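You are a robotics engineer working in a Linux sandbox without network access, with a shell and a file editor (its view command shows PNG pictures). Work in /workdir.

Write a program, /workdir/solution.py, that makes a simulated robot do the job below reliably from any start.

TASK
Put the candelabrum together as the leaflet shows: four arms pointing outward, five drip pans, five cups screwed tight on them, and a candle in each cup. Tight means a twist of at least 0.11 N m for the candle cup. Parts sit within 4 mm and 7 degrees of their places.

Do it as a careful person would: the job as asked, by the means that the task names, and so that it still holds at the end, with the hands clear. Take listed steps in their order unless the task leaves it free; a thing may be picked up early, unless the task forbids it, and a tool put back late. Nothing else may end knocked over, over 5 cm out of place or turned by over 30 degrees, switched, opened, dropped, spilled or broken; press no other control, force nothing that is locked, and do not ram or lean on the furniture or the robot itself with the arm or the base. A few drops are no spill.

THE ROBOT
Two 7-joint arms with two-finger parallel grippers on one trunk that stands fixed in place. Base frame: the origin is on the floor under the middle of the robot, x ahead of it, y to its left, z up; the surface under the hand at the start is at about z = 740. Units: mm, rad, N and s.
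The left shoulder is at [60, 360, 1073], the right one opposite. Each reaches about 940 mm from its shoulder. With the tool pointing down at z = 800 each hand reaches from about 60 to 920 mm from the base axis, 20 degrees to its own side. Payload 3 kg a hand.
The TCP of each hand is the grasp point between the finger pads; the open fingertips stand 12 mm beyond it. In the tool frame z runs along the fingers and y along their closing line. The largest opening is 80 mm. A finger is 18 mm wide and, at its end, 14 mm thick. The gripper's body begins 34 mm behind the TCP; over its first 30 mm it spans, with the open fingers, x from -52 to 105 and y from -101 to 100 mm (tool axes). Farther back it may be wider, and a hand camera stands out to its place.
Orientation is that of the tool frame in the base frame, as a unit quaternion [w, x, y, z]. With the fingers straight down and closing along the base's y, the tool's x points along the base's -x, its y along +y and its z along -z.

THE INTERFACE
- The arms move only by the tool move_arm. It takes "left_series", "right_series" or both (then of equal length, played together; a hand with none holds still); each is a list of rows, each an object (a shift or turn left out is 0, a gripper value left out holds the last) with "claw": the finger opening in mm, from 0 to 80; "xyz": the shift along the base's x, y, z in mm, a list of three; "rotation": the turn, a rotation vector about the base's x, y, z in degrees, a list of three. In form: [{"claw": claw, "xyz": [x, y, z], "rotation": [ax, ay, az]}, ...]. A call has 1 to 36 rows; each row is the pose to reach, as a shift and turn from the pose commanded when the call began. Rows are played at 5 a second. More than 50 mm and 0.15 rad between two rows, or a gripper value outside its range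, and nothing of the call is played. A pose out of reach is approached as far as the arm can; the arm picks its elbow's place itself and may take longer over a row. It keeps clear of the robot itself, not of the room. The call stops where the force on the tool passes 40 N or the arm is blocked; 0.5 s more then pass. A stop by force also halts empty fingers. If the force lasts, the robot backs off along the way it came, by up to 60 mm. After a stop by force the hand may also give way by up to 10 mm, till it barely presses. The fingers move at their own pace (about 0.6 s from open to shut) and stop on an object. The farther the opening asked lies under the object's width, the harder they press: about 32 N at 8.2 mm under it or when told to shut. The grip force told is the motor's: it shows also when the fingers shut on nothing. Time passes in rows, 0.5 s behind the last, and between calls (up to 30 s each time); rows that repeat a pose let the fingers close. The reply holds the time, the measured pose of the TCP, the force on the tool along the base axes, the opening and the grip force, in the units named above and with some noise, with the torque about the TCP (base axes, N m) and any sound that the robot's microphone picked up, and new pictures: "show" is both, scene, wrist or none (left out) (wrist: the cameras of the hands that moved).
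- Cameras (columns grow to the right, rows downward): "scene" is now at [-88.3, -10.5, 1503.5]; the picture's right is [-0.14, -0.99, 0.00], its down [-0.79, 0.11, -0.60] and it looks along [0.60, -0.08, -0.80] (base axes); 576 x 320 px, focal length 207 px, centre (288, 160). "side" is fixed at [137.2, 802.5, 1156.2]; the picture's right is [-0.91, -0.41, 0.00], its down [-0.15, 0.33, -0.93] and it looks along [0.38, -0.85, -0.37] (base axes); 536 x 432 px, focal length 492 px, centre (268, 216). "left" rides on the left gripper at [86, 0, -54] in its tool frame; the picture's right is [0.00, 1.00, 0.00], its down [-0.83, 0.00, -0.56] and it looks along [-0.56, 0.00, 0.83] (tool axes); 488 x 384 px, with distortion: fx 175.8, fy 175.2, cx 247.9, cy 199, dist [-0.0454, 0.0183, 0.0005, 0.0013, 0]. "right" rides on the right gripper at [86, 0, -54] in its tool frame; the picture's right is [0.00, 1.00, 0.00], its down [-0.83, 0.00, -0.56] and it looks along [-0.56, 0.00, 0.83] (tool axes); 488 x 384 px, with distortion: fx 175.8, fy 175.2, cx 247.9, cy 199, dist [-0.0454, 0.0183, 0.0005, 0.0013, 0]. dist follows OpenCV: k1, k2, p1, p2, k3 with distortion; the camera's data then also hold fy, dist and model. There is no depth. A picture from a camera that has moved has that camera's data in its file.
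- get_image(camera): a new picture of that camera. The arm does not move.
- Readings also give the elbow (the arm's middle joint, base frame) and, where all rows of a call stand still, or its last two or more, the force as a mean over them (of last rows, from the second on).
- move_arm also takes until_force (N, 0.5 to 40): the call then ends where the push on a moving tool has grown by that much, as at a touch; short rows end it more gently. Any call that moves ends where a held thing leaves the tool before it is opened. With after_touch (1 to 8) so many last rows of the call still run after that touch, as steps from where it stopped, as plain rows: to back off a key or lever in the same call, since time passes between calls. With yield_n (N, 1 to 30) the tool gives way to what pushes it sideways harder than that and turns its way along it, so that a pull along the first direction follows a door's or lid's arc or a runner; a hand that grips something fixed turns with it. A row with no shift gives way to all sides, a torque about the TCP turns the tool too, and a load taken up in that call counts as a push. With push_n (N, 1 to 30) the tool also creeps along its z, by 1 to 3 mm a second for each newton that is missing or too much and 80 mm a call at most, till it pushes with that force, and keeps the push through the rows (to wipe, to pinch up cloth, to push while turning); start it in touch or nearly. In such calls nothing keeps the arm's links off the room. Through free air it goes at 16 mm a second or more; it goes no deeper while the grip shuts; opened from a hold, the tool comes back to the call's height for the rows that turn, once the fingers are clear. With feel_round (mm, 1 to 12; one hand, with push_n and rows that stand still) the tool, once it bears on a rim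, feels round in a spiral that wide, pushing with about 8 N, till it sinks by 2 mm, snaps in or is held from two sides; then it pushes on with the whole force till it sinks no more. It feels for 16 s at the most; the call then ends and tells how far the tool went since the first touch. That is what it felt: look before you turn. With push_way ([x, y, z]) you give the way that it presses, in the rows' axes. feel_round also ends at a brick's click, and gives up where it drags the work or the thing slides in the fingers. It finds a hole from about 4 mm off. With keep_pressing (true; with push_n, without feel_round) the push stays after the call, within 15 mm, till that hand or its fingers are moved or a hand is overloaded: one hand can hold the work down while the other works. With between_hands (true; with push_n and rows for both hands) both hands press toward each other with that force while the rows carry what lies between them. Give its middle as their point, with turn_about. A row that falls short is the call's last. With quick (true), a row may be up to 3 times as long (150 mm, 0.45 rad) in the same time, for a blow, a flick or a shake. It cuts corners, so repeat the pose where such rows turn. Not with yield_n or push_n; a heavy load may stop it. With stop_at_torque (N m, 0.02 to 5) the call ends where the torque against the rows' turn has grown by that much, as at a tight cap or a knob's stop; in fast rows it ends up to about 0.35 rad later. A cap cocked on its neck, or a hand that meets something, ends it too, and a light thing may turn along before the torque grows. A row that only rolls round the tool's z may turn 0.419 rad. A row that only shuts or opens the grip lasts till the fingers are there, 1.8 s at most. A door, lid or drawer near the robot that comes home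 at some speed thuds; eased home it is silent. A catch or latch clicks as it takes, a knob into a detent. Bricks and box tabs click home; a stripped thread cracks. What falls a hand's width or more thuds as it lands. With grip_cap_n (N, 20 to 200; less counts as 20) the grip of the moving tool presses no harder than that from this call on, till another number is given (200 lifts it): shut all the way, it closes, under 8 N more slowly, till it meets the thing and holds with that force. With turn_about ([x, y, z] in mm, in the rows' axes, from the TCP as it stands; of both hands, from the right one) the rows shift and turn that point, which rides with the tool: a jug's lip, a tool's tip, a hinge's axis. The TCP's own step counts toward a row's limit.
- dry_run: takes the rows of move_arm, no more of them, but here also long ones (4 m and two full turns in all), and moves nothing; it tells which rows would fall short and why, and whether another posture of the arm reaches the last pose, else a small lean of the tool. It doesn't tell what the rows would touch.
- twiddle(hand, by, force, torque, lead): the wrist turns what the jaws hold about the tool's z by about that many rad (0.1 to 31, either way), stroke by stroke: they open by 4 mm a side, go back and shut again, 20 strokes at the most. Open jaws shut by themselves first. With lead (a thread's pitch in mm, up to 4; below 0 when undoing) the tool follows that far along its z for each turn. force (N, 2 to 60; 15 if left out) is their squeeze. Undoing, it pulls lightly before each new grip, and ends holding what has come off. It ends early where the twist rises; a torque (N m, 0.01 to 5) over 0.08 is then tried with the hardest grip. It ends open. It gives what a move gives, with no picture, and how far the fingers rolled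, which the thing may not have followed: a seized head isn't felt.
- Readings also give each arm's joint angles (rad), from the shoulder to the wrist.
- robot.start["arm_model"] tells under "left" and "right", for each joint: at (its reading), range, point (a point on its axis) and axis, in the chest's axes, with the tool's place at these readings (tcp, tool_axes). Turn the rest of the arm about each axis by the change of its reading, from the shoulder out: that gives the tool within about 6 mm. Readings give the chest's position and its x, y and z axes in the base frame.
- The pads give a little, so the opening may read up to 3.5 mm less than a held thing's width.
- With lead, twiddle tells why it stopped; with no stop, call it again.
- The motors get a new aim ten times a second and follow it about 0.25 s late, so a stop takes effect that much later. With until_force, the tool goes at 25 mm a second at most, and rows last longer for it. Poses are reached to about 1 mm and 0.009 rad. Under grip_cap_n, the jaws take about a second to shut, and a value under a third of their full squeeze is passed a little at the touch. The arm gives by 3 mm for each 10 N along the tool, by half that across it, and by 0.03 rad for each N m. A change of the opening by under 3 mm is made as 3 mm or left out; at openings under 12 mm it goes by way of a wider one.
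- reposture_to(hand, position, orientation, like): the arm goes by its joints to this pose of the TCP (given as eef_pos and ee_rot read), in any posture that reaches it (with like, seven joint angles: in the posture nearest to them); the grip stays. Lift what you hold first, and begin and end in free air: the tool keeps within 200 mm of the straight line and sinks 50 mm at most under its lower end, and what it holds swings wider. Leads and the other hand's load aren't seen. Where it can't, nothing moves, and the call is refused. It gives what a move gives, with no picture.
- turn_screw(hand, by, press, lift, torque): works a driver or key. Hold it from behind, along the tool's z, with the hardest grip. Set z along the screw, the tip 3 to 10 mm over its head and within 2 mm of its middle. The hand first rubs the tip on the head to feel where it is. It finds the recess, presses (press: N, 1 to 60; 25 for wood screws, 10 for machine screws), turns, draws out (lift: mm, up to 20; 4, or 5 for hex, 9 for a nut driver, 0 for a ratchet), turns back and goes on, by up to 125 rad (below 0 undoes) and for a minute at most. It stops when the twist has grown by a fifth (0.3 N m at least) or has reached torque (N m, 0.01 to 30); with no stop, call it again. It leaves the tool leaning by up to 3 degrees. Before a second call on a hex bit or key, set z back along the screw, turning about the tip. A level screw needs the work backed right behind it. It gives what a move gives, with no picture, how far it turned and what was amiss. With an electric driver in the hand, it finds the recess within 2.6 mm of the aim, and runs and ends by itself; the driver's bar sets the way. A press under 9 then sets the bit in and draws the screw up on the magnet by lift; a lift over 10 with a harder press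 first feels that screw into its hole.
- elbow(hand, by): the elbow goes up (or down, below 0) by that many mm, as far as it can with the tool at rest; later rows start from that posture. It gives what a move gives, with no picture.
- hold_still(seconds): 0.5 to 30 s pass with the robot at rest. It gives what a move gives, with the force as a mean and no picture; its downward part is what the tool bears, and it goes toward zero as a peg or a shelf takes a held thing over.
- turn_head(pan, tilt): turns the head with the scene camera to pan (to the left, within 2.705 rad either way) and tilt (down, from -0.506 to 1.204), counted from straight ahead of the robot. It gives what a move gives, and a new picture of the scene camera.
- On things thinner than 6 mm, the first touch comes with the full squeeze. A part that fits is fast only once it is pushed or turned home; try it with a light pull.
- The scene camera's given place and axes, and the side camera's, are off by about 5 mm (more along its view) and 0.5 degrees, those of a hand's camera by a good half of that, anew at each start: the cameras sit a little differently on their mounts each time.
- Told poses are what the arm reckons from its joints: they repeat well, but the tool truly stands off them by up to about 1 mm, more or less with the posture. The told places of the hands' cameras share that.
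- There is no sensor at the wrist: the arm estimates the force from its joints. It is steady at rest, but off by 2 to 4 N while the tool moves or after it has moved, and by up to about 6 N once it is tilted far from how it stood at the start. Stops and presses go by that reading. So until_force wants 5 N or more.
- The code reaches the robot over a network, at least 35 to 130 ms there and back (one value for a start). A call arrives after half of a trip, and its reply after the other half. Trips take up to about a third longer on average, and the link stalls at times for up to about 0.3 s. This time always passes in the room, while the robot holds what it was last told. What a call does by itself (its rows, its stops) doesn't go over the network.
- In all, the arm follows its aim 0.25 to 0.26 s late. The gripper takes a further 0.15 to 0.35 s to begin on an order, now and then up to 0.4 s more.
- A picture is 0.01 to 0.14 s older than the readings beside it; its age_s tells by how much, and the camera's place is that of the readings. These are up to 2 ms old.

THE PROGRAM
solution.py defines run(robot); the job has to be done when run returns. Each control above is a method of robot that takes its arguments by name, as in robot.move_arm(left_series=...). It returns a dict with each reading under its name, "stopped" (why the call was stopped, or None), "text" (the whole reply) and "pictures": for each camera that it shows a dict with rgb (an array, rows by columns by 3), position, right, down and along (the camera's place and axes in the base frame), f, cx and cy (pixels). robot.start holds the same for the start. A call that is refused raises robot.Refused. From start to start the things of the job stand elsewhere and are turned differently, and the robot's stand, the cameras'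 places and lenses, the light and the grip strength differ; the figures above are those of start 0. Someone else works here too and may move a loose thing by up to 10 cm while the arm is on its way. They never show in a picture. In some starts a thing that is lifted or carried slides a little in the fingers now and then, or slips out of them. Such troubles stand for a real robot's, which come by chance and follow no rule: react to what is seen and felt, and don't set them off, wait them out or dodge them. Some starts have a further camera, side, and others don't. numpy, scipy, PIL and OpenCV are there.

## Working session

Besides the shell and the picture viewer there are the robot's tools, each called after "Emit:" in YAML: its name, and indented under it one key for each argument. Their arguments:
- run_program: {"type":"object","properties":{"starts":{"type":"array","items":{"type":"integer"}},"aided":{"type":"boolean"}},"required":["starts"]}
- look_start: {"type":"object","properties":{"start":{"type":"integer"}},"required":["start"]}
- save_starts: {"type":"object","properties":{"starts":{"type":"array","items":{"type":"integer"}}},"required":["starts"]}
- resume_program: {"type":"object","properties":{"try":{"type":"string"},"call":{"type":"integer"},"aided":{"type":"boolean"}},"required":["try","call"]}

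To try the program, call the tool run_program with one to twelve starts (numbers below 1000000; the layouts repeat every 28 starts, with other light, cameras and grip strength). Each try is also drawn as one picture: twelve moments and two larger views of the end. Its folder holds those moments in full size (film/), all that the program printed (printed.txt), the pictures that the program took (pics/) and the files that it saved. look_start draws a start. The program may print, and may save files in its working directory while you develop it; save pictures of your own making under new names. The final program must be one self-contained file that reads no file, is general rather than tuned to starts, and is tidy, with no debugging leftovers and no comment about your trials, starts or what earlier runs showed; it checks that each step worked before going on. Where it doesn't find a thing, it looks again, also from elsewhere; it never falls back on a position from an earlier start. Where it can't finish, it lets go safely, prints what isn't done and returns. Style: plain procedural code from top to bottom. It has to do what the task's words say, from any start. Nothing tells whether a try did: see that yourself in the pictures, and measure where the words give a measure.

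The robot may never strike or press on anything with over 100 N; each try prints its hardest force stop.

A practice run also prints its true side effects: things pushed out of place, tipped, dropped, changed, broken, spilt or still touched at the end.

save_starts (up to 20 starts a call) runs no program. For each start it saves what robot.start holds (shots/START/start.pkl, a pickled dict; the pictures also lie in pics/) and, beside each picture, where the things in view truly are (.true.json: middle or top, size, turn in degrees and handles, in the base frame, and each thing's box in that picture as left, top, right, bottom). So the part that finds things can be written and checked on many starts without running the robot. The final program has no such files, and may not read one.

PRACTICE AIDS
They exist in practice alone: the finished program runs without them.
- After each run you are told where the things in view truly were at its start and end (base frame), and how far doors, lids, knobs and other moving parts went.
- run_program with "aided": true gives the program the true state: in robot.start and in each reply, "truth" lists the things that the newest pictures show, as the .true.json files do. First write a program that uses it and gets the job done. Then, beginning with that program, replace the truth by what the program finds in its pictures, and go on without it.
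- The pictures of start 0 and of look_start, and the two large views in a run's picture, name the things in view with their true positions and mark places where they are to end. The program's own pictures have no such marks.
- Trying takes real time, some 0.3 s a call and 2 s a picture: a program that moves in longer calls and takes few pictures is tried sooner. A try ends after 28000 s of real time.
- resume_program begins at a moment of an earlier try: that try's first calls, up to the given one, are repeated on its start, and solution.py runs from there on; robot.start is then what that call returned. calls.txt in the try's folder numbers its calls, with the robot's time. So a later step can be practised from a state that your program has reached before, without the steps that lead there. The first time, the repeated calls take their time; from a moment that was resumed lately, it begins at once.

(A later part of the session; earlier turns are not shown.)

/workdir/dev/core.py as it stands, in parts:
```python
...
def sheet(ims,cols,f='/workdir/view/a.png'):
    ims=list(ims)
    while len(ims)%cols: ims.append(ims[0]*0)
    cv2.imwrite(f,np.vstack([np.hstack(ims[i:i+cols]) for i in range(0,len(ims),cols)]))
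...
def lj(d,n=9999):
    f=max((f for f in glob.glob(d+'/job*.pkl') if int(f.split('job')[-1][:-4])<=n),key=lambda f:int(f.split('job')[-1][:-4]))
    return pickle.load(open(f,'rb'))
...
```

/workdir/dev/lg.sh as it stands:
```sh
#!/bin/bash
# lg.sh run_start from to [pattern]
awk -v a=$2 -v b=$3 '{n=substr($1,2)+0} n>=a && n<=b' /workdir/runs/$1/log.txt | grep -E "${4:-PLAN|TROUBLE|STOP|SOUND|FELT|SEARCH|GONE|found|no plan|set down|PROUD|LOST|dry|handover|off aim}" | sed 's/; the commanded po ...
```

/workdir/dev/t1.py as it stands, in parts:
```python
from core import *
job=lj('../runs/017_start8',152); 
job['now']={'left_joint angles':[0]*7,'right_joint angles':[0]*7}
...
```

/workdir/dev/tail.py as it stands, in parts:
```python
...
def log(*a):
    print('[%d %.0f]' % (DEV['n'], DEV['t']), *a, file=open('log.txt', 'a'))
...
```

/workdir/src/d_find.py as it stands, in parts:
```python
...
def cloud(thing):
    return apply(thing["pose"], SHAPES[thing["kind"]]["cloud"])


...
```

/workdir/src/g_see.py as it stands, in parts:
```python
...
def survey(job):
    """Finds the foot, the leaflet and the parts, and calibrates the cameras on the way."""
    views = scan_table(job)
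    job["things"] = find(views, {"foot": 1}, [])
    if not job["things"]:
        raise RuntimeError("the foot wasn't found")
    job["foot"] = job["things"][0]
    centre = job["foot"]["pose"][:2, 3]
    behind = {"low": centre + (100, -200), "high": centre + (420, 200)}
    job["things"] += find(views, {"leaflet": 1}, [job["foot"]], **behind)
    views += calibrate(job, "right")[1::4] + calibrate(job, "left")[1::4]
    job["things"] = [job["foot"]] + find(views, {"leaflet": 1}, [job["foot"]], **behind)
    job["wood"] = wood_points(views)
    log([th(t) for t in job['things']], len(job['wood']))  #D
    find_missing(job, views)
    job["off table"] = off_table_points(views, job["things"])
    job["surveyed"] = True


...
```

Emit:
run_program:
  starts: [2,8,10,11,12,13,14,15,16,17,18,19]
  aided: true

```text
start 2: the program ran to its end; ended at 1606 s after 494 calls; force stops 0; side effects: none; picture: runs/018_start2/film.png
truly, at the start (base frame, mm): candelabrum arm middle [540.0, -110.0, 761.0], turned -96.0 degrees; candelabrum arm middle [580.0, 154.0, 769.0], turned 68.0 degrees; candelabrum arm middle [516.0, 194.0, 766.0], turned -80.0 degrees; candelabrum arm middle [791.0, 219.0, 761.0], turned 12.0 degrees; drip pan middle [445.0, 214.0, 746.0], turned -3.0 degrees; short candle middle [561.0, -497.0, 790.0], turned -84.0 degrees; drip pan middle [534.0, 354.0, 746.0], turned -79.0 degrees; short candle middle [613.0, -492.0, 790.0], turned -84.0 degrees; drip pan middle [868.0, 299.0, 746.0], turned 137.0 degrees; short candle middle [666.0, -487.0, 790.0], turned -84.0 degrees; drip pan middle [779.0, 96.0, 746.0], turned 21.0 degrees; short candle middle [719.0, -482.0, 790.0], turned -84.0 degrees; drip pan middle [473.0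, -20.0, 746.0], turned -140.0 degrees; short candle middle [772.0, -477.0, 790.0], turned -84.0 degrees; candle cup middle [570.0, -247.0, 756.0], turned -20.0 degrees; candle cup middle [660.0, -280.0, 756.0], turned 31.0 degrees
truly, at the end (base frame, mm): candelabrum arm middle [693.0, -148.0, 824.0], turned -45.0 degrees; candelabrum arm middle [693.0, -53.0, 824.0], turned 45.0 degrees; candelabrum arm middle [597.0, -148.0, 824.0], turned -135.0 degrees; candelabrum arm middle [598.0, -53.0, 824.0], turned 135.0 degrees; drip pan middle [645.0, -100.0, 868.0], turned -118.0 degrees; short candle middle [645.0, -100.0, 924.0], turned -40.0 degrees; drip pan middle [568.0, -23.0, 840.0], turned -105.0 degrees; short candle middle [724.0, -22.0, 896.0], turned -21.0 degrees; drip pan middle [723.0, -23.0, 840.0], turned 142.0 degrees; short candle middle [566.0, -179.0, 896.0], turned 1.0 degrees; drip pan middle [568.0, -177.0, 840.0], turned -14.0 degrees; short candle middle [567.0, -22.0, 896.0], turned 10.0 degrees; drip pan middle [722.0, -177.0, 840.0], turned -145.0 degrees; short candle middle [723.0, -178.0, 896.0], turned -19.0 degrees; candle cup middle [645.0, -100.0, 880.0], turned -96.0 degrees; candle cup middle [723.0, -23.0, 853.0], turned -45.0 degrees
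The candelabrum is put together.

start 8: the program ran to its end; ended at 1486 s after 468 calls; force stops 0; side effects: none; picture: runs/018_start8/film.png
truly, at the start (base frame, mm): candelabrum arm middle [548.0, -318.0, 761.0], turned -112.0 degrees; candelabrum arm middle [446.0, -159.0, 761.0], turned 86.0 degrees; candelabrum arm middle [743.0, -8.0, 761.0], turned 86.0 degrees; candelabrum arm middle [791.0, 136.0, 761.0], turned 179.0 degrees; drip pan middle [433.0, -59.0, 746.0], turned 84.0 degrees; short candle middle [534.0, -442.0, 790.0], turned -104.0 degrees; drip pan middle [421.0, 256.0, 746.0], turned -169.0 degrees; short candle middle [586.0, -455.0, 790.0], turned -104.0 degrees; drip pan middle [585.0, 199.0, 746.0], turned -139.0 degrees; short candle middle [637.0, -468.0, 790.0], turned -104.0 degrees; drip pan middle [539.0, 306.0, 746.0], turned -91.0 degrees; short candle middle [688.0, -482.0, 790.0], turned -104.0 degrees; drip pan middle [747.0, -117.0, 746.0], turned 155.0 degrees; short candle middle [740.0, -495.0, 790.0], turned -104.0 degrees; candle cup middle [488.0, -281.0, 756.0], turned 90.0 degrees; candle cup middle [653.0, -314.0, 756.0], turned 123.0 degrees
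truly, at the end (base frame, mm): candelabrum arm middle [547.0, -198.0, 824.0], turned -135.0 degrees; candelabrum arm middle [547.0, -103.0, 824.0], turned 135.0 degrees; candelabrum arm middle [642.0, -198.0, 824.0], turned -45.0 degrees; candelabrum arm middle [643.0, -103.0, 824.0], turned 45.0 degrees; drip pan middle [672.0, -228.0, 840.0], turned -43.0 degrees; short candle middle [517.0, -72.0, 896.0], turned -29.0 degrees; drip pan middle [673.0, -73.0, 840.0], turned 95.0 degrees; short candle middle [674.0, -229.0, 896.0], turned -49.0 degrees; drip pan middle [596.0, -150.0, 868.0], turned 85.0 degrees; short candle middle [673.0, -72.0, 896.0], turned -20.0 degrees; drip pan middle [518.0, -73.0, 840.0], turned -36.0 degrees; short candle middle [516.0, -228.0, 896.0], turned -39.0 degrees; drip pan middle [518.0, -228.0, 840.0], turned -176.0 degrees; short candle middle [594.0, -151.0, 924.0], turned -60.0 degrees; candle cup middle [595.0, -150.0, 880.0], turned 136.0 degrees; candle cup middle [673.0, -73.0, 853.0], turned 127.0 degrees
The candelabrum is put together.

start 10: the program ran to its end; ended at 2039 s after 563 calls; force stops 0; side effects: none; picture: runs/018_start10/film.png
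truly, at the start (base frame, mm): candelabrum arm middle [463.0, -41.0, 761.0], turned 166.0 degrees; candelabrum arm middle [449.0, 101.0, 766.0], turned -8.0 degrees; candelabrum arm middle [531.0, -297.0, 761.0], turned 39.0 degrees; candelabrum arm middle [708.0, 15.0, 761.0], turned 80.0 degrees; drip pan middle [426.0, 283.0, 746.0], turned -60.0 degrees; short candle middle [432.0, -508.0, 790.0], turned -76.0 degrees; drip pan middle [542.0, 375.0, 746.0], turned -9.0 degrees; short candle middle [483.0, -495.0, 790.0], turned -76.0 degrees; drip pan middle [725.0, 134.0, 746.0], turned -11.0 degrees; short candle middle [535.0, -482.0, 790.0], turned -76.0 degrees; drip pan middle [634.0, 276.0, 746.0], turned 151.0 degrees; short candle middle [586.0, -470.0, 790.0], turned -76.0 degrees; drip pan middle [536.0, 269.0, 746.0], turned 42.0 degrees; short candle middle [638.0, -457.0, 790.0], turned -76.0 degrees; candle cup middle [410.0, 22.0, 756.0], turned 128.0 degrees; candle cup middle [765.0, -471.0, 756.0], turned -136.0 degrees
truly, at the end (base frame, mm): candelabrum arm middle [643.0, -148.0, 824.0], turned -45.0 degrees; candelabrum arm middle [547.0, -148.0, 824.0], turned -135.0 degrees; candelabrum arm middle [643.0, -53.0, 824.0], turned 45.0 degrees; candelabrum arm middle [547.0, -53.0, 824.0], turned 135.0 degrees; drip pan middle [672.0, -23.0, 840.0], turned -135.0 degrees; short candle middle [432.0, -508.0, 790.0], turned -76.0 degrees; drip pan middle [518.0, -23.0, 840.0], turned -34.0 degrees; short candle middle [483.0, -495.0, 790.0], turned -76.0 degrees; drip pan middle [672.0, -177.0, 840.0], turned -56.0 degrees; short candle middle [535.0, -482.0, 790.0], turned -76.0 degrees; drip pan middle [596.0, -100.0, 868.0], turned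 16.0 degrees; short candle middle [586.0, -470.0, 790.0], turned -76.0 degrees; drip pan middle [518.0, -178.0, 840.0], turned -65.0 degrees; short candle middle [638.0, -457.0, 790.0], turned -76.0 degrees; candle cup middle [517.0, -152.0, 754.0], turned -45.0 degrees; candle cup middle [673.0, -178.0, 853.0], turned -41.0 degrees
Not done: 1 cup(s) not in place, 5 candle(s) not in place, 0 mounted cup(s) not tight; no hand gets at any cup.

start 11: the program ran to its end; ended at 1519 s after 489 calls; force stops 0; side effects: none; picture: runs/018_start11/film.png
truly, at the start (base frame, mm): candelabrum arm middle [532.0, 67.0, 761.0], turned -168.0 degrees; candelabrum arm middle [419.0, 257.0, 761.0], turned 161.0 degrees; candelabrum arm middle [433.0, 54.0, 761.0], turned -101.0 degrees; candelabrum arm middle [749.0, -8.0, 761.0], turned 44.0 degrees; drip pan middle [536.0, 293.0, 746.0], turned -124.0 degrees; short candle middle [516.0, -411.0, 790.0], turned -93.0 degrees; drip pan middle [687.0, 237.0, 746.0], turned -25.0 degrees; short candle middle [569.0, -414.0, 790.0], turned -93.0 degrees; drip pan middle [440.0, 410.0, 746.0], turned -52.0 degrees; short candle middle [621.0, -417.0, 790.0], turned -93.0 degrees; drip pan middle [718.0, 121.0, 746.0], turned 121.0 degrees; short candle middle [674.0, -420.0, 790.0], turned -93.0 degrees; drip pan middle [845.0, 243.0, 746.0], turned 130.0 degrees; short candle middle [727.0, -423.0, 790.0], turned -93.0 degrees; candle cup middle [554.0, -318.0, 756.0], turned 28.0 degrees; candle cup middle [432.0, -261.0, 756.0], turned 170.0 degrees
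truly, at the end (base frame, mm): candelabrum arm middle [642.0, -98.0, 824.0], turned -45.0 degrees; candelabrum arm middle [643.0, -3.0, 824.0], turned 45.0 degrees; candelabrum arm middle [547.0, -98.0, 824.0], turned -135.0 degrees; candelabrum arm middle [548.0, -2.0, 824.0], turned 135.0 degrees; drip pan middle [518.0, 27.0, 840.0], turned -89.0 degrees; short candle middle [517.0, -129.0, 896.0], turned -29.0 degrees; drip pan middle [673.0, 26.0, 840.0], turned -139.0 degrees; short candle middle [674.0, 28.0, 896.0], turned -27.0 degrees; drip pan middle [596.0, -50.0, 868.0], turned -88.0 degrees; short candle middle [673.0, -129.0, 896.0], turned -19.0 degrees; drip pan middle [672.0, -128.0, 840.0], turned -105.0 degrees; short candle middle [517.0, 29.0, 896.0], turned -18.0 degrees; drip pan middle [518.0, -127.0, 840.0], turned 135.0 degrees; short candle middle [595.0, -50.0, 924.0], turned -69.0 degrees; candle cup middle [595.0, -50.0, 880.0], turned 178.0 degrees; candle cup middle [518.0, 28.0, 853.0], turned -118.0 degrees
The candelabrum is put together.

start 12: the program ran to its end; ended at 1591 s after 496 calls; force stops 0; side effects: none; picture: runs/018_start12/film.png
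truly, at the start (base frame, mm): candelabrum arm middle [304.0, 100.0, 761.0], turned 64.0 degrees; candelabrum arm middle [310.0, -112.0, 761.0], turned -96.0 degrees; candelabrum arm middle [668.0, 53.0, 761.0], turned -99.0 degrees; candelabrum arm middle [618.0, 182.0, 761.0], turned -153.0 degrees; drip pan middle [352.0, -9.0, 746.0], turned -75.0 degrees; short candle middle [397.0, -473.0, 790.0], turned -93.0 degrees; drip pan middle [457.0, 292.0, 746.0], turned -157.0 degrees; short candle middle [450.0, -475.0, 790.0], turned -93.0 degrees; drip pan middle [355.0, 243.0, 746.0], turned -93.0 degrees; short candle middle [503.0, -478.0, 790.0], turned -93.0 degrees; drip pan middle [610.0, -94.0, 746.0], turned 131.0 degrees; short candle middle [556.0, -480.0, 790.0], turned -93.0 degrees; drip pan middle [582.0, 106.0, 746.0], turned -91.0 degrees; short candle middle [609.0, -483.0, 790.0], turned -93.0 degrees; candle cup middle [477.0, -575.0, 756.0], turned 98.0 degrees; candle cup middle [380.0, -235.0, 756.0], turned -97.0 degrees
truly, at the end (base frame, mm): candelabrum arm middle [447.0, -148.0, 824.0], turned -135.0 degrees; candelabrum arm middle [542.0, -148.0, 824.0], turned -45.0 degrees; candelabrum arm middle [543.0, -53.0, 824.0], turned 45.0 degrees; candelabrum arm middle [448.0, -52.0, 824.0], turned 135.0 degrees; drip pan middle [572.0, -178.0, 840.0], turned 160.0 degrees; short candle middle [574.0, -179.0, 896.0], turned 2.0 degrees; drip pan middle [418.0, -22.0, 840.0], turned 157.0 degrees; short candle middle [417.0, -21.0, 896.0], turned 1.0 degrees; drip pan middle [572.0, -23.0, 840.0], turned -170.0 degrees; short candle middle [573.0, -22.0, 896.0], turned -9.0 degrees; drip pan middle [418.0, -177.0, 840.0], turned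 136.0 degrees; short candle middle [416.0, -179.0, 896.0], turned -29.0 degrees; drip pan middle [495.0, -101.0, 868.0], turned 74.0 degrees; short candle middle [494.0, -100.0, 924.0], turned -49.0 degrees; candle cup middle [495.0, -100.0, 880.0], turned 102.0 degrees; candle cup middle [417.0, -22.0, 853.0], turned -24.0 degrees
The candelabrum is put together.

start 13: the program ran to its end; ended at 1515 s after 480 calls; force stops 0; side effects: none; picture: runs/018_start13/film.png
truly, at the start (base frame, mm): candelabrum arm middle [550.0, 44.0, 761.0], turned -92.0 degrees; candelabrum arm middle [796.0, 153.0, 761.0], turned -132.0 degrees; candelabrum arm middle [517.0, -71.0, 761.0], turned -146.0 degrees; candelabrum arm middle [740.0, 379.0, 761.0], turned -111.0 degrees; drip pan middle [598.0, 423.0, 746.0], turned 140.0 degrees; short candle middle [546.0, -300.0, 790.0], turned -89.0 degrees; drip pan middle [909.0, 196.0, 746.0], turned -8.0 degrees; short candle middle [599.0, -298.0, 790.0], turned -89.0 degrees; drip pan middle [620.0, 335.0, 746.0], turned -44.0 degrees; short candle middle [652.0, -297.0, 790.0], turned -89.0 degrees; drip pan middle [737.0, -104.0, 746.0], turned -5.0 degrees; short candle middle [705.0, -296.0, 790.0], turned -89.0 degrees; drip pan middle [505.0, 382.0, 746.0], turned 40.0 degrees; short candle middle [758.0, -295.0, 790.0], turned -89.0 degrees; candle cup middle [655.0, -391.0, 756.0], turned 174.0 degrees; candle cup middle [517.0, -367.0, 756.0], turned -131.0 degrees
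truly, at the end (base frame, mm): candelabrum arm middle [692.0, -48.0, 824.0], turned -45.0 degrees; candelabrum arm middle [693.0, 47.0, 824.0], turned 45.0 degrees; candelabrum arm middle [597.0, -48.0, 824.0], turned -135.0 degrees; candelabrum arm middle [598.0, 47.0, 824.0], turned 135.0 degrees; drip pan middle [645.0, -1.0, 868.0], turned 85.0 degrees; short candle middle [645.0, -1.0, 924.0], turned -64.0 degrees; drip pan middle [723.0, 77.0, 840.0], turned -83.0 degrees; short candle middle [724.0, 78.0, 896.0], turned 176.0 degrees; drip pan middle [567.0, -77.0, 840.0], turned -101.0 degrees; short candle middle [566.0, -78.0, 896.0], turned -24.0 degrees; drip pan middle [722.0, -78.0, 840.0], turned -50.0 degrees; short candle middle [567.0, 78.0, 896.0], turned -13.0 degrees; drip pan middle [568.0, 77.0, 840.0], turned 35.0 degrees; short candle middle [723.0, -79.0, 896.0], turned -34.0 degrees; candle cup middle [645.0, 0.0, 880.0], turned 158.0 degrees; candle cup middle [567.0, 78.0, 853.0], turned -56.0 degrees
The candelabrum is put together.

start 14: the program ran to its end; ended at 1818 s after 577 calls; force stops 0; side effects: none; picture: runs/018_start14/film.png
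truly, at the start (base frame, mm): candelabrum arm middle [729.0, 11.0, 761.0], turned -94.0 degrees; candelabrum arm middle [660.0, 50.0, 761.0], turned -104.0 degrees; candelabrum arm middle [571.0, -197.0, 761.0], turned -106.0 degrees; candelabrum arm middle [555.0, 287.0, 761.0], turned -19.0 degrees; drip pan middle [444.0, 355.0, 746.0], turned -100.0 degrees; short candle middle [514.0, -324.0, 790.0], turned -92.0 degrees; drip pan middle [587.0, 372.0, 746.0], turned 71.0 degrees; short candle middle [567.0, -326.0, 790.0], turned -92.0 degrees; drip pan middle [732.0, 130.0, 746.0], turned 158.0 degrees; short candle middle [620.0, -328.0, 790.0], turned -92.0 degrees; drip pan middle [719.0, 298.0, 746.0], turned -127.0 degrees; short candle middle [673.0, -330.0, 790.0], turned -92.0 degrees; drip pan middle [647.0, 210.0, 746.0], turned -18.0 degrees; short candle middle [726.0, -332.0, 790.0], turned -92.0 degrees; candle cup middle [432.0, -362.0, 756.0], turned -7.0 degrees; candle cup middle [489.0, 50.0, 756.0], turned 65.0 degrees
truly, at the end (base frame, mm): candelabrum arm middle [497.0, -98.0, 824.0], turned -135.0 degrees; candelabrum arm middle [497.0, -3.0, 824.0], turned 135.0 degrees; candelabrum arm middle [592.0, -98.0, 824.0], turned -45.0 degrees; candelabrum arm middle [592.0, -3.0, 824.0], turned 45.0 degrees; drip pan middle [468.0, 27.0, 840.0], turned -105.0 degrees; short candle middle [623.0, 28.0, 896.0], turned -26.0 degrees; drip pan middle [545.0, -51.0, 868.0], turned 35.0 degrees; short candle middle [467.0, 29.0, 896.0], turned -17.0 degrees; drip pan middle [622.0, -127.0, 840.0], turned 115.0 degrees; short candle middle [624.0, -128.0, 896.0], turned -37.0 degrees; drip pan middle [623.0, 27.0, 840.0], turned -79.0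 degrees; short candle middle [466.0, -129.0, 896.0], turned -27.0 degrees; drip pan middle [467.0, -128.0, 840.0], turned -170.0 degrees; short candle middle [545.0, -50.0, 924.0], turned -67.0 degrees; candle cup middle [545.0, -50.0, 880.0], turned 39.0 degrees; candle cup middle [467.0, -128.0, 853.0], turned 53.0 degrees
The candelabrum is put together.

start 15: the program ran to its end; ended at 1589 s after 505 calls; force stops 0; side effects: none; picture: runs/018_start15/film.png
truly, at the start (base frame, mm): candelabrum arm middle [676.0, -89.0, 761.0], turned -12.0 degrees; candelabrum arm middle [501.0, 165.0, 761.0], turned -64.0 degrees; candelabrum arm middle [670.0, -335.0, 761.0], turned -12.0 degrees; candelabrum arm middle [748.0, -210.0, 761.0], turned 55.0 degrees; drip pan middle [411.0, 164.0, 746.0], turned -37.0 degrees; short candle middle [521.0, -562.0, 790.0], turned -82.0 degrees; drip pan middle [453.0, -194.0, 746.0], turned 168.0 degrees; short candle middle [574.0, -554.0, 790.0], turned -82.0 degrees; drip pan middle [832.0, 80.0, 746.0], turned 78.0 degrees; short candle middle [626.0, -547.0, 790.0], turned -82.0 degrees; drip pan middle [736.0, 15.0, 746.0], turned 32.0 degrees; short candle middle [679.0, -540.0, 790.0], turned -82.0 degrees; drip pan middle [462.0, -121.0, 746.0], turned -2.0 degrees; short candle middle [731.0, -532.0, 790.0], turned -82.0 degrees; candle cup middle [492.0, -293.0, 756.0], turned 40.0 degrees; candle cup middle [785.0, -448.0, 756.0], turned -171.0 degrees
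truly, at the end (base frame, mm): candelabrum arm middle [548.0, -152.0, 824.0], turned 135.0 degrees; candelabrum arm middle [642.0, -248.0, 824.0], turned -45.0 degrees; candelabrum arm middle [547.0, -247.0, 824.0], turned -135.0 degrees; candelabrum arm middle [643.0, -152.0, 824.0], turned 45.0 degrees; drip pan middle [518.0, -123.0, 840.0], turned -143.0 degrees; short candle middle [595.0, -200.0, 924.0], turned -38.0 degrees; drip pan middle [517.0, -277.0, 840.0], turned 31.0 degrees; short candle middle [674.0, -122.0, 896.0], turned -17.0 degrees; drip pan middle [673.0, -123.0, 840.0], turned 83.0 degrees; short candle middle [673.0, -278.0, 896.0], turned -48.0 degrees; drip pan middle [595.0, -199.0, 868.0], turned -64.0 degrees; short candle middle [517.0, -121.0, 896.0], turned -46.0 degrees; drip pan middle [672.0, -277.0, 840.0], turned -149.0 degrees; short candle middle [517.0, -278.0, 896.0], turned -57.0 degrees; candle cup middle [595.0, -200.0, 880.0], turned 4.0 degrees; candle cup middle [673.0, -122.0, 853.0], turned -100.0 degrees
The candelabrum is put together.

start 16: the program ran to its end; ended at 1484 s after 466 calls; force stops 0; side effects: none; picture: runs/018_start16/film.png
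truly, at the start (base frame, mm): candelabrum arm middle [621.0, 34.0, 761.0], turned 179.0 degrees; candelabrum arm middle [525.0, 158.0, 769.0], turned 77.0 degrees; candelabrum arm middle [718.0, -245.0, 761.0], turned -53.0 degrees; candelabrum arm middle [388.0, 216.0, 761.0], turned -104.0 degrees; drip pan middle [429.0, 328.0, 746.0], turned 80.0 degrees; short candle middle [422.0, -453.0, 790.0], turned -67.0 degrees; drip pan middle [771.0, 51.0, 746.0], turned -167.0 degrees; short candle middle [470.0, -432.0, 790.0], turned -67.0 degrees; drip pan middle [645.0, 346.0, 746.0], turned 175.0 degrees; short candle middle [519.0, -411.0, 790.0], turned -67.0 degrees; drip pan middle [811.0, 281.0, 746.0], turned -11.0 degrees; short candle middle [567.0, -390.0, 790.0], turned -67.0 degrees; drip pan middle [437.0, -19.0, 746.0], turned -8.0 degrees; short candle middle [616.0, -368.0, 790.0], turned -67.0 degrees; candle cup middle [405.0, -117.0, 756.0], turned -36.0 degrees; candle cup middle [405.0, -279.0, 756.0], turned 35.0 degrees
truly, at the end (base frame, mm): candelabrum arm middle [547.0, -148.0, 824.0], turned -135.0 degrees; candelabrum arm middle [548.0, -52.0, 824.0], turned 135.0 degrees; candelabrum arm middle [643.0, -53.0, 824.0], turned 45.0 degrees; candelabrum arm middle [642.0, -148.0, 824.0], turned -45.0 degrees; drip pan middle [672.0, -23.0, 840.0], turned -34.0 degrees; short candle middle [595.0, -101.0, 924.0], turned -22.0 degrees; drip pan middle [518.0, -177.0, 840.0], turned 159.0 degrees; short candle middle [517.0, -22.0, 896.0], turned 9.0 degrees; drip pan middle [518.0, -22.0, 840.0], turned 144.0 degrees; short candle middle [674.0, -179.0, 896.0], turned -52.0 degrees; drip pan middle [595.0, -100.0, 868.0], turned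 -21.0 degrees; short candle middle [674.0, -22.0, 896.0], turned -1.0 degrees; drip pan middle [672.0, -178.0, 840.0], turned -134.0 degrees; short candle middle [516.0, -178.0, 896.0], turned -2.0 degrees; candle cup middle [595.0, -100.0, 880.0], turned 29.0 degrees; candle cup middle [518.0, -22.0, 853.0], turned 150.0 degrees
The candelabrum is put together.

start 17: the program ran to its end; ended at 1690 s after 537 calls; force stops 0; side effects: none; picture: runs/018_start17/film.png
truly, at the start (base frame, mm): candelabrum arm middle [702.0, 162.0, 761.0], turned 58.0 degrees; candelabrum arm middle [405.0, 60.0, 761.0], turned -179.0 degrees; candelabrum arm middle [471.0, 235.0, 766.0], turned -82.0 degrees; candelabrum arm middle [557.0, 281.0, 761.0], turned -1.0 degrees; drip pan middle [445.0, 412.0, 746.0], turned 25.0 degrees; short candle middle [445.0, -480.0, 790.0], turned -63.0 degrees; drip pan middle [682.0, 344.0, 746.0], turned 28.0 degrees; short candle middle [492.0, -456.0, 790.0], turned -63.0 degrees; drip pan middle [791.0, 238.0, 746.0], turned -4.0 degrees; short candle middle [539.0, -432.0, 790.0], turned -63.0 degrees; drip pan middle [718.0, -9.0, 746.0], turned -107.0 degrees; short candle middle [586.0, -407.0, 790.0], turned -63.0 degrees; drip pan middle [467.0, -13.0, 746.0], turned 2.0 degrees; short candle middle [633.0, -383.0, 790.0], turned -63.0 degrees; candle cup middle [517.0, -185.0, 756.0], turned -83.0 degrees; candle cup middle [709.0, -77.0, 756.0], turned -37.0 degrees
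truly, at the end (base frame, mm): candelabrum arm middle [548.0, -3.0, 824.0], turned 135.0 degrees; candelabrum arm middle [643.0, -98.0, 824.0], turned -45.0 degrees; candelabrum arm middle [547.0, -98.0, 824.0], turned -135.0 degrees; candelabrum arm middle [643.0, -3.0, 824.0], turned 45.0 degrees; drip pan middle [595.0, -50.0, 868.0], turned -7.0 degrees; short candle middle [595.0, -50.0, 924.0], turned -18.0 degrees; drip pan middle [518.0, 28.0, 840.0], turned 22.0 degrees; short candle middle [674.0, 28.0, 896.0], turned 1.0 degrees; drip pan middle [672.0, 27.0, 840.0], turned 1.0 degrees; short candle middle [674.0, -129.0, 896.0], turned -47.0 degrees; drip pan middle [518.0, -127.0, 840.0], turned 137.0 degrees; short candle middle [516.0, 28.0, 896.0], turned -27.0 degrees; drip pan middle [672.0, -127.0, 840.0], turned 176.0 degrees; short candle middle [516.0, -128.0, 896.0], turned -38.0 degrees; candle cup middle [595.0, -50.0, 880.0], turned -178.0 degrees; candle cup middle [517.0, -128.0, 853.0], turned -138.0 degrees
The candelabrum is put together.

start 18: the program ran to its end; ended at 1867 s after 573 calls; force stops 0; side effects: none; picture: runs/018_start18/film.png
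truly, at the start (base frame, mm): candelabrum arm middle [476.0, -232.0, 761.0], turned 105.0 degrees; candelabrum arm middle [420.0, -24.0, 761.0], turned -171.0 degrees; candelabrum arm middle [772.0, 82.0, 761.0], turned -59.0 degrees; candelabrum arm middle [744.0, 243.0, 761.0], turned 0.0 degrees; drip pan middle [422.0, 199.0, 746.0], turned -128.0 degrees; short candle middle [512.0, -501.0, 790.0], turned -91.0 degrees; drip pan middle [677.0, 310.0, 746.0], turned 67.0 degrees; short candle middle [565.0, -502.0, 790.0], turned -91.0 degrees; drip pan middle [546.0, 215.0, 746.0], turned -47.0 degrees; short candle middle [618.0, -503.0, 790.0], turned -91.0 degrees; drip pan middle [676.0, 26.0, 746.0], turned 77.0 degrees; short candle middle [671.0, -504.0, 790.0], turned -91.0 degrees; drip pan middle [449.0, -90.0, 746.0], turned 72.0 degrees; short candle middle [724.0, -505.0, 790.0], turned -91.0 degrees; candle cup middle [521.0, -380.0, 756.0], turned -123.0 degrees; candle cup middle [667.0, -46.0, 756.0], turned 29.0 degrees
truly, at the end (base frame, mm): candelabrum arm middle [643.0, -103.0, 824.0], turned 45.0 degrees; candelabrum arm middle [642.0, -198.0, 824.0], turned -45.0 degrees; candelabrum arm middle [547.0, -198.0, 824.0], turned -135.0 degrees; candelabrum arm middle [548.0, -102.0, 824.0], turned 135.0 degrees; drip pan middle [596.0, -150.0, 868.0], turned 137.0 degrees; short candle middle [673.0, -229.0, 896.0], turned -36.0 degrees; drip pan middle [518.0, -73.0, 840.0], turned 78.0 degrees; short candle middle [517.0, -72.0, 896.0], turned -17.0 degrees; drip pan middle [672.0, -73.0, 840.0], turned -141.0 degrees; short candle middle [516.0, -228.0, 896.0], turned -27.0 degrees; drip pan middle [671.0, -228.0, 840.0], turned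 -51.0 degrees; short candle middle [674.0, -72.0, 896.0], turned -27.0 degrees; drip pan middle [518.0, -227.0, 840.0], turned -43.0 degrees; short candle middle [595.0, -150.0, 924.0], turned -49.0 degrees; candle cup middle [595.0, -150.0, 880.0], turned -115.0 degrees; candle cup middle [518.0, -72.0, 853.0], turned 103.0 degrees
The candelabrum is put together.

start 19: the program ran to its end; ended at 1290 s after 365 calls; force stops 0; side effects: none; picture: runs/018_start19/film.png
truly, at the start (base frame, mm): candelabrum arm middle [384.0, -7.0, 761.0], turned -176.0 degrees; candelabrum arm middle [700.0, -73.0, 761.0], turned -44.0 degrees; candelabrum arm middle [614.0, 124.0, 766.0], turned 113.0 degrees; candelabrum arm middle [414.0, -178.0, 761.0], turned 98.0 degrees; drip pan middle [381.0, 285.0, 746.0], turned 11.0 degrees; short candle middle [387.0, -497.0, 790.0], turned -101.0 degrees; drip pan middle [508.0, 6.0, 746.0], turned -85.0 degrees; short candle middle [439.0, -507.0, 790.0], turned -101.0 degrees; drip pan middle [507.0, 262.0, 746.0], turned 175.0 degrees; short candle middle [491.0, -518.0, 790.0], turned -101.0 degrees; drip pan middle [582.0, 251.0, 746.0], turned 101.0 degrees; short candle middle [543.0, -528.0, 790.0], turned -101.0 degrees; drip pan middle [637.0, 374.0, 746.0], turned 137.0 degrees; short candle middle [595.0, -538.0, 790.0], turned -101.0 degrees; candle cup middle [388.0, -75.0, 756.0], turned 166.0 degrees; candle cup middle [682.0, -163.0, 756.0], turned -103.0 degrees
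truly, at the end (base frame, mm): candelabrum arm middle [593.0, -148.0, 824.0], turned -45.0 degrees; candelabrum arm middle [498.0, -148.0, 824.0], turned -135.0 degrees; candelabrum arm middle [698.0, -51.0, 749.0], turned -147.0 degrees; candelabrum arm middle [592.0, -53.0, 824.0], turned 45.0 degrees; drip pan middle [381.0, 285.0, 746.0], turned 11.0 degrees; short candle middle [387.0, -497.0, 790.0], turned -101.0 degrees; drip pan middle [375.0, 166.0, 746.0], turned 35.0 degrees; short candle middle [439.0, -507.0, 790.0], turned -101.0 degrees; drip pan middle [507.0, 262.0, 746.0], turned 175.0 degrees; short candle middle [491.0, -518.0, 790.0], turned -101.0 degrees; drip pan middle [582.0, 251.0, 746.0], turned 101.0 degrees; short candle middle [543.0, -528.0, 790.0], turned -101.0 degrees; drip pan middle [637.0, 374.0, 746.0], turned 137.0 degrees; short candle middle [595.0, -538.0, 790.0], turned -101.0 degrees; candle cup middle [388.0, -75.0, 756.0], turned 166.0 degrees; candle cup middle [405.0, -330.0, 756.0], turned -74.0 degrees
Not done: 1 arm(s) not in place, 5 pan(s) not in place, 5 cup(s) not in place, 5 candle(s) not in place, 0 mounted cup(s) not tight; no hand gets at any arm.
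```

```bash
cd /workdir && cat > dev/tr.sh <<'E'
#!/bin/bash
# troubles per run
for d in /workdir/runs/$1_start*; do echo "== ${d##*start}: $(grep -E "TROUBLE" $d/log.txt | sed 's/TROUBLE //; s/ [0-9]*\]/]/; s/the //; s/part isn.t in the fingers/SLIP/' | cut -c1-60 | awk '{k=$0; sub(/^\[[0-9]+\] /,"",k); if(k==p && k!="SLIP"){c++}else{if(c)printf "x%d; ",c+1; c=0; printf "%s; ",$0}; p=k} END{if(c)printf "x%d",c+1}' | cut -c1-${W:-420})"; done
E
chmod +x dev/tr.sh; dev/tr.sh 018; grep -h "left the tool" runs/01[5-8]_start*/log.txt | cut -c1-60 | awk '{print $7}' | sort -n | uniq -c | tr '\n' ';'
```

```text
== 10: [105] SLIP; [127] SLIP; [302] SLIP; [353] SLIP; [471] no hand gets at any cup; x19
== 11: [146] pan isn't where it was; 
== 12: 
== 13: 
== 14: [53] SLIP; [240] SLIP; [309] stopped in row 3 (left hand): held thing left the tool; [310] SLIP; 
== 15: [353] cup isn't where it was; 
== 16: 
== 17: [30] cup isn't where it was; 
== 18: [120] arm isn't where it was; [216] stopped in row 4 (left hand): held thing left the tool; [217] SLIP; [255] stopped in row 3 (right hand): held thing left the too; [256] SLIP; 
== 19: [87] arm isn't where it was; x3; [137] hand fell short of its aim; [162] SLIP; [257] no hand gets at any arm; x19
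== 2: [292] cup's stud can't be reached with this grip; [397] SLIP; 
== 8: 
     26 row;      3 3;      1 4;      1 30;
```

```bash
cd /workdir && for s in 10 14 18 2; do echo == $s; grep -B6 -A14 "left the tool" runs/018_start$s/log.txt | grep -E "PLAN|STOP|held|found|SEARCH|goal|lowered" | grep -v twiddle | sed 's/move_arm stopped in//; s/: the held thing left the tool.*//; s/  */ /g' | awk '/PLAN/{p=$0; next} /held|goal|lowered/{h=$2$3; next} /STOP/{print substr(p,1,60), "|", h, "|", $0; h=""} /found/{print "     ",$0}' | cut -c1-150; done; W=175 dev/lg.sh 018_start19 78 258 'PLAN|TROUBLE|STOP|found|GONE|off aim|set down|SOUND' 
```

```text
== 10
[98 258] PLAN arm(495.0 -326.0 739.6 yaw 39.9 sl 1.7) m0.60  | 255]lowered | [105 272] STOP row 3 (right hand)
      [117 319] found arm(431.3 -352.4 745.9 yaw 23.7 sl 83.2) m0.49 c0.76
[119 319] PLAN arm(431.3 -352.4 745.9 yaw 23.7 sl 83.2) m0.4 | 319]no | [127 346] STOP row 3 (right hand)
      [139 393] found arm(432.2 -340.9 744.2 yaw 14.9 sl 81.5) m0.52 c0.91
[293 733] PLAN cup(410.2 22.7 740.2 yaw 0.0 sl 0.0) m0.65 c0 | 750]held | [302 752] STOP row 5 (left hand)
[345 900] PLAN cup(433.3 -105.0 739.5 yaw -120.1 sl 0.3) m0. | 915]held | [353 917] STOP row 9 (right hand)
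== 14
[46 157] PLAN cup(488.8 49.7 740.2 yaw 0.0 sl 0.0) m0.79 c0. | 153]lowered | [53 175] STOP row 3 (right hand)
      [62 212] found cup(513.8 49.8 753.8 yaw 21.2 sl 89.4) m0.51 c0.85
[302 739] PLAN pan(732.6 130.6 740.3 yaw 0.0 sl 0.0) m0.66 c | 735]lowered | [309 754] STOP row 3 (left hand)
== 18
[210 563] PLAN pan(421.2 199.1 739.7 yaw 0.0 sl 0.0) m0.77 c | 559]lowered | [216 578] STOP row 4 (left hand)
[248 667] PLAN pan(676.0 25.9 739.9 yaw 0.0 sl 0.0) m0.71 c0 | 654]lowered | [255 684] STOP row 3 (right hand)
      [266 730] found pan(674.8 25.6 739.9 yaw 0.0 sl 0.0) m0.86 c0.94
== 2
[390 1364] PLAN candle(770.8 -476.7 744.9 yaw 0.0 sl 0.0) m0 |  | [397 1386] STOP row 3 (right hand)
[85 246] PLAN arm(410.4 -138.3 740.0 yaw -87.2 sl 2.0) m0.33 c0.54 left (414.0 -227.3 772.8 yaw 3 tilt 12 lean 0) -> None (685.1 -2.7 775.9 yaw -30 tilt 12 lean -2) cost 10.6
[86 251] off aim left [-1.15 -1.06 0.48] [0.04 0.17 0.06] (410.5 -157.3 847.8 yaw -177.2 sl 168.0)
[87 253] refresh arm(408.9 -136.6 739.8 yaw -89.8 sl 2.0) m0.21 c0.22 by [-1.56 1.69 -0.2 ] GONE ERR [-5. -5.3 0.2]
[87 253] TROUBLE the arm isn't where it was
[98 297] found arm(405.5 -131.6 740.0 yaw -80.0 sl 2.0) m0.30 c0.63
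[100 297] PLAN arm(405.5 -131.6 740.0 yaw -80.0 sl 2.0) m0.30 c0.63 right (420.9 -219.3 772.9 yaw -170 tilt 0 lean 0) -> None (685.8 -3.1 776.0 yaw 150 tilt 0 lean 2) cost 11.
[102 311] refresh arm(405.1 -132.3 740.0 yaw -81.9 sl 2.0) m0.24 c0.26 by [-0.38 -0.74 0.01] GONE ERR [-2.2 -0.7 0.4]
[102 311] TROUBLE the arm isn't where it was
[111 352] found arm(405.5 -132.7 739.9 yaw -78.2 sl 2.0) m0.31 c0.64
[113 352] PLAN arm(405.5 -132.7 739.9 yaw -78.2 sl 2.0) m0.31 c0.64 right (423.8 -219.9 772.9 yaw -168 tilt 0 lean 0) -> None (685.8 -3.1 776.0 yaw 150 tilt 0 lean 2) cost 12.
[115 367] refresh arm(401.9 -132.7 739.9 yaw -78.1 sl 2.0) m0.24 c0.26 by [-3.59 -0.02 -0. ] GONE ERR [-2.5 -0.5 0.3]
[115 367] TROUBLE the arm isn't where it was
[124 407] found arm(423.4 -223.8 740.1 yaw 99.3 sl 2.0) m0.47 c0.82
[126 407] PLAN arm(423.4 -223.8 740.1 yaw 99.3 sl 2.0) m0.47 c0.82 right (408.1 -136.1 772.9 yaw 9 tilt 12 lean 0) -> None (666.8 29.2 775.9 yaw 90 tilt 12 lean 2) cost 11.7
[135 435] set down (686.3 -3.4 775.4 yaw 150 tilt 12 lean 2)
[137 447] off aim right [ -7.74 -4.83 113.86] [-0.02 0.09 -3.99] (686.3 -3.4 815.4 yaw -30.8 sl 167.6)
[137 447] TROUBLE the hand fell short of its aim
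[138 448] off aim right [ 1. -2.1 -23.1] [ 0.08 0.1 -0.59] (678.6 -8.2 969.3 yaw -34.8 sl 167.5)
[139 448] set down (666.8 29.5 775.4 yaw 90 tilt 12 lean 2)
[156 496] PLAN arm(630.7 84.4 739.4 yaw 113.0 sl 2.6) m0.49 c0.91 left (630.0 85.9 776.8 yaw -67 tilt 18 lean 0) -> 0 (562.3 -82.8 839.2 yaw -135 tilt 21 lean -0) cost 12.1
[162 510] STOP move_arm stopped in row 3 (left hand): the held thing left the tool
[162 510] TROUBLE the part isn't in the fingers
[173 556] found arm(639.3 81.2 744.9 yaw 107.5 sl 84.8) m0.51 c0.93
[178 570] PLAN arm(639.3 81.2 744.9 yaw 107.5 sl 84.8) m0.51 c0.93 left (645.4 175.2 756.2 yaw -163 tilt 18 lean 0) -> None (699.7 158.5 775.7 yaw 179 tilt -62 lean 0) cost 24
[185 589] set down (695.2 81.6 762.9 yaw 0 tilt 0 lean 0)
[195 612] PLAN arm(756.4 29.1 740.0 yaw 179.4 sl 2.0) m0.58 c0.93 left (752.0 29.1 777.2 yaw -1 tilt 18 lean 0) -> 0 (562.0 -83.0 839.3 yaw -135 tilt 16 lean -0) cost 7.5
[215 657] PLAN arm(725.8 170.5 744.8 yaw -89.6 sl 82.7) m0.55 c0.96 right (693.2 82.4 755.9 yaw 0 tilt 15 lean 0) -> None (673.5 -97.4 774.8 yaw -61 tilt -63 lean 0) cost 17.1
[223 672] set down (674.0 -97.8 774.8 yaw -62 tilt -63 lean 1)
[231 692] refresh arm(744.5 -43.3 738.2 yaw -145.8 sl 4.8) m0.24 c0.21 by [-5.3 8.15 0.09] GONE ERR [ 7.4 -16.6 12. ]
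[235 710] found arm(748.6 -45.0 744.3 yaw -146.6 sl 84.3) m0.47 c0.87
[240 728] PLAN arm(430.4 -3.0 740.5 yaw -176.2 sl 2.0) m0.50 c0.91 right (426.4 -3.3 777.8 yaw 4 tilt 12 lean 0) -> 3 (561.9 -116.5 839.4 yaw 135 tilt 10 lean -0) cost 4.3
[257 775] TROUBLE no hand gets at any arm
```

```bash
cd /workdir/dev && cat > map.py <<'E'
# map.py run n run n ... : top view of what the job knows
from core import *
ims=[]
for d,n in zip(sys.argv[1::2],sys.argv[2::2]):
    job=lj('../runs/'+d,int(n)); im=np.full((340,600,3),235,np.uint8)
    P=lambda p:(int(300-p[1]*0.4),int(340-(p[0]-200)*0.4))
    for p in job['off table']: cv2.circle(im,P(p),2,(190,190,190),-1)
    for p in job['wood']: cv2.circle(im,P(p),1,(60,110,170),-1)
    for t in job['things']:
        for p in cloud(t): cv2.circle(im,P(p),0,(0,0,200) if 'place' in t else (0,0,0),-1)
    for x in range(300,1000,100): cv2.putText(im,str(x),P((x,750)),0,0.3,(0,0,0))
    for y in range(-600,700,200): cv2.putText(im,str(y),P((205,y)),0,0.3,(0,0,0))
    ims.append(im)
sheet(ims,2)
E
python3 map.py 018_start19 178 018_start19 300 018_start10 480 018_start13 30
```

```text
(no output)
```

View /workdir/view/a.png

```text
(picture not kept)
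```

```bash
cd /workdir && python3 -c "
import cv2,numpy as np
ims=[cv2.imread(f'shots/{s}/pics/000_scene.png') for s in (19,10,13,4)]
cv2.imwrite('view/b.png',np.vstack([np.hstack(ims[:2]),np.hstack(ims[2:])]))"
```

```text
(no output)
```

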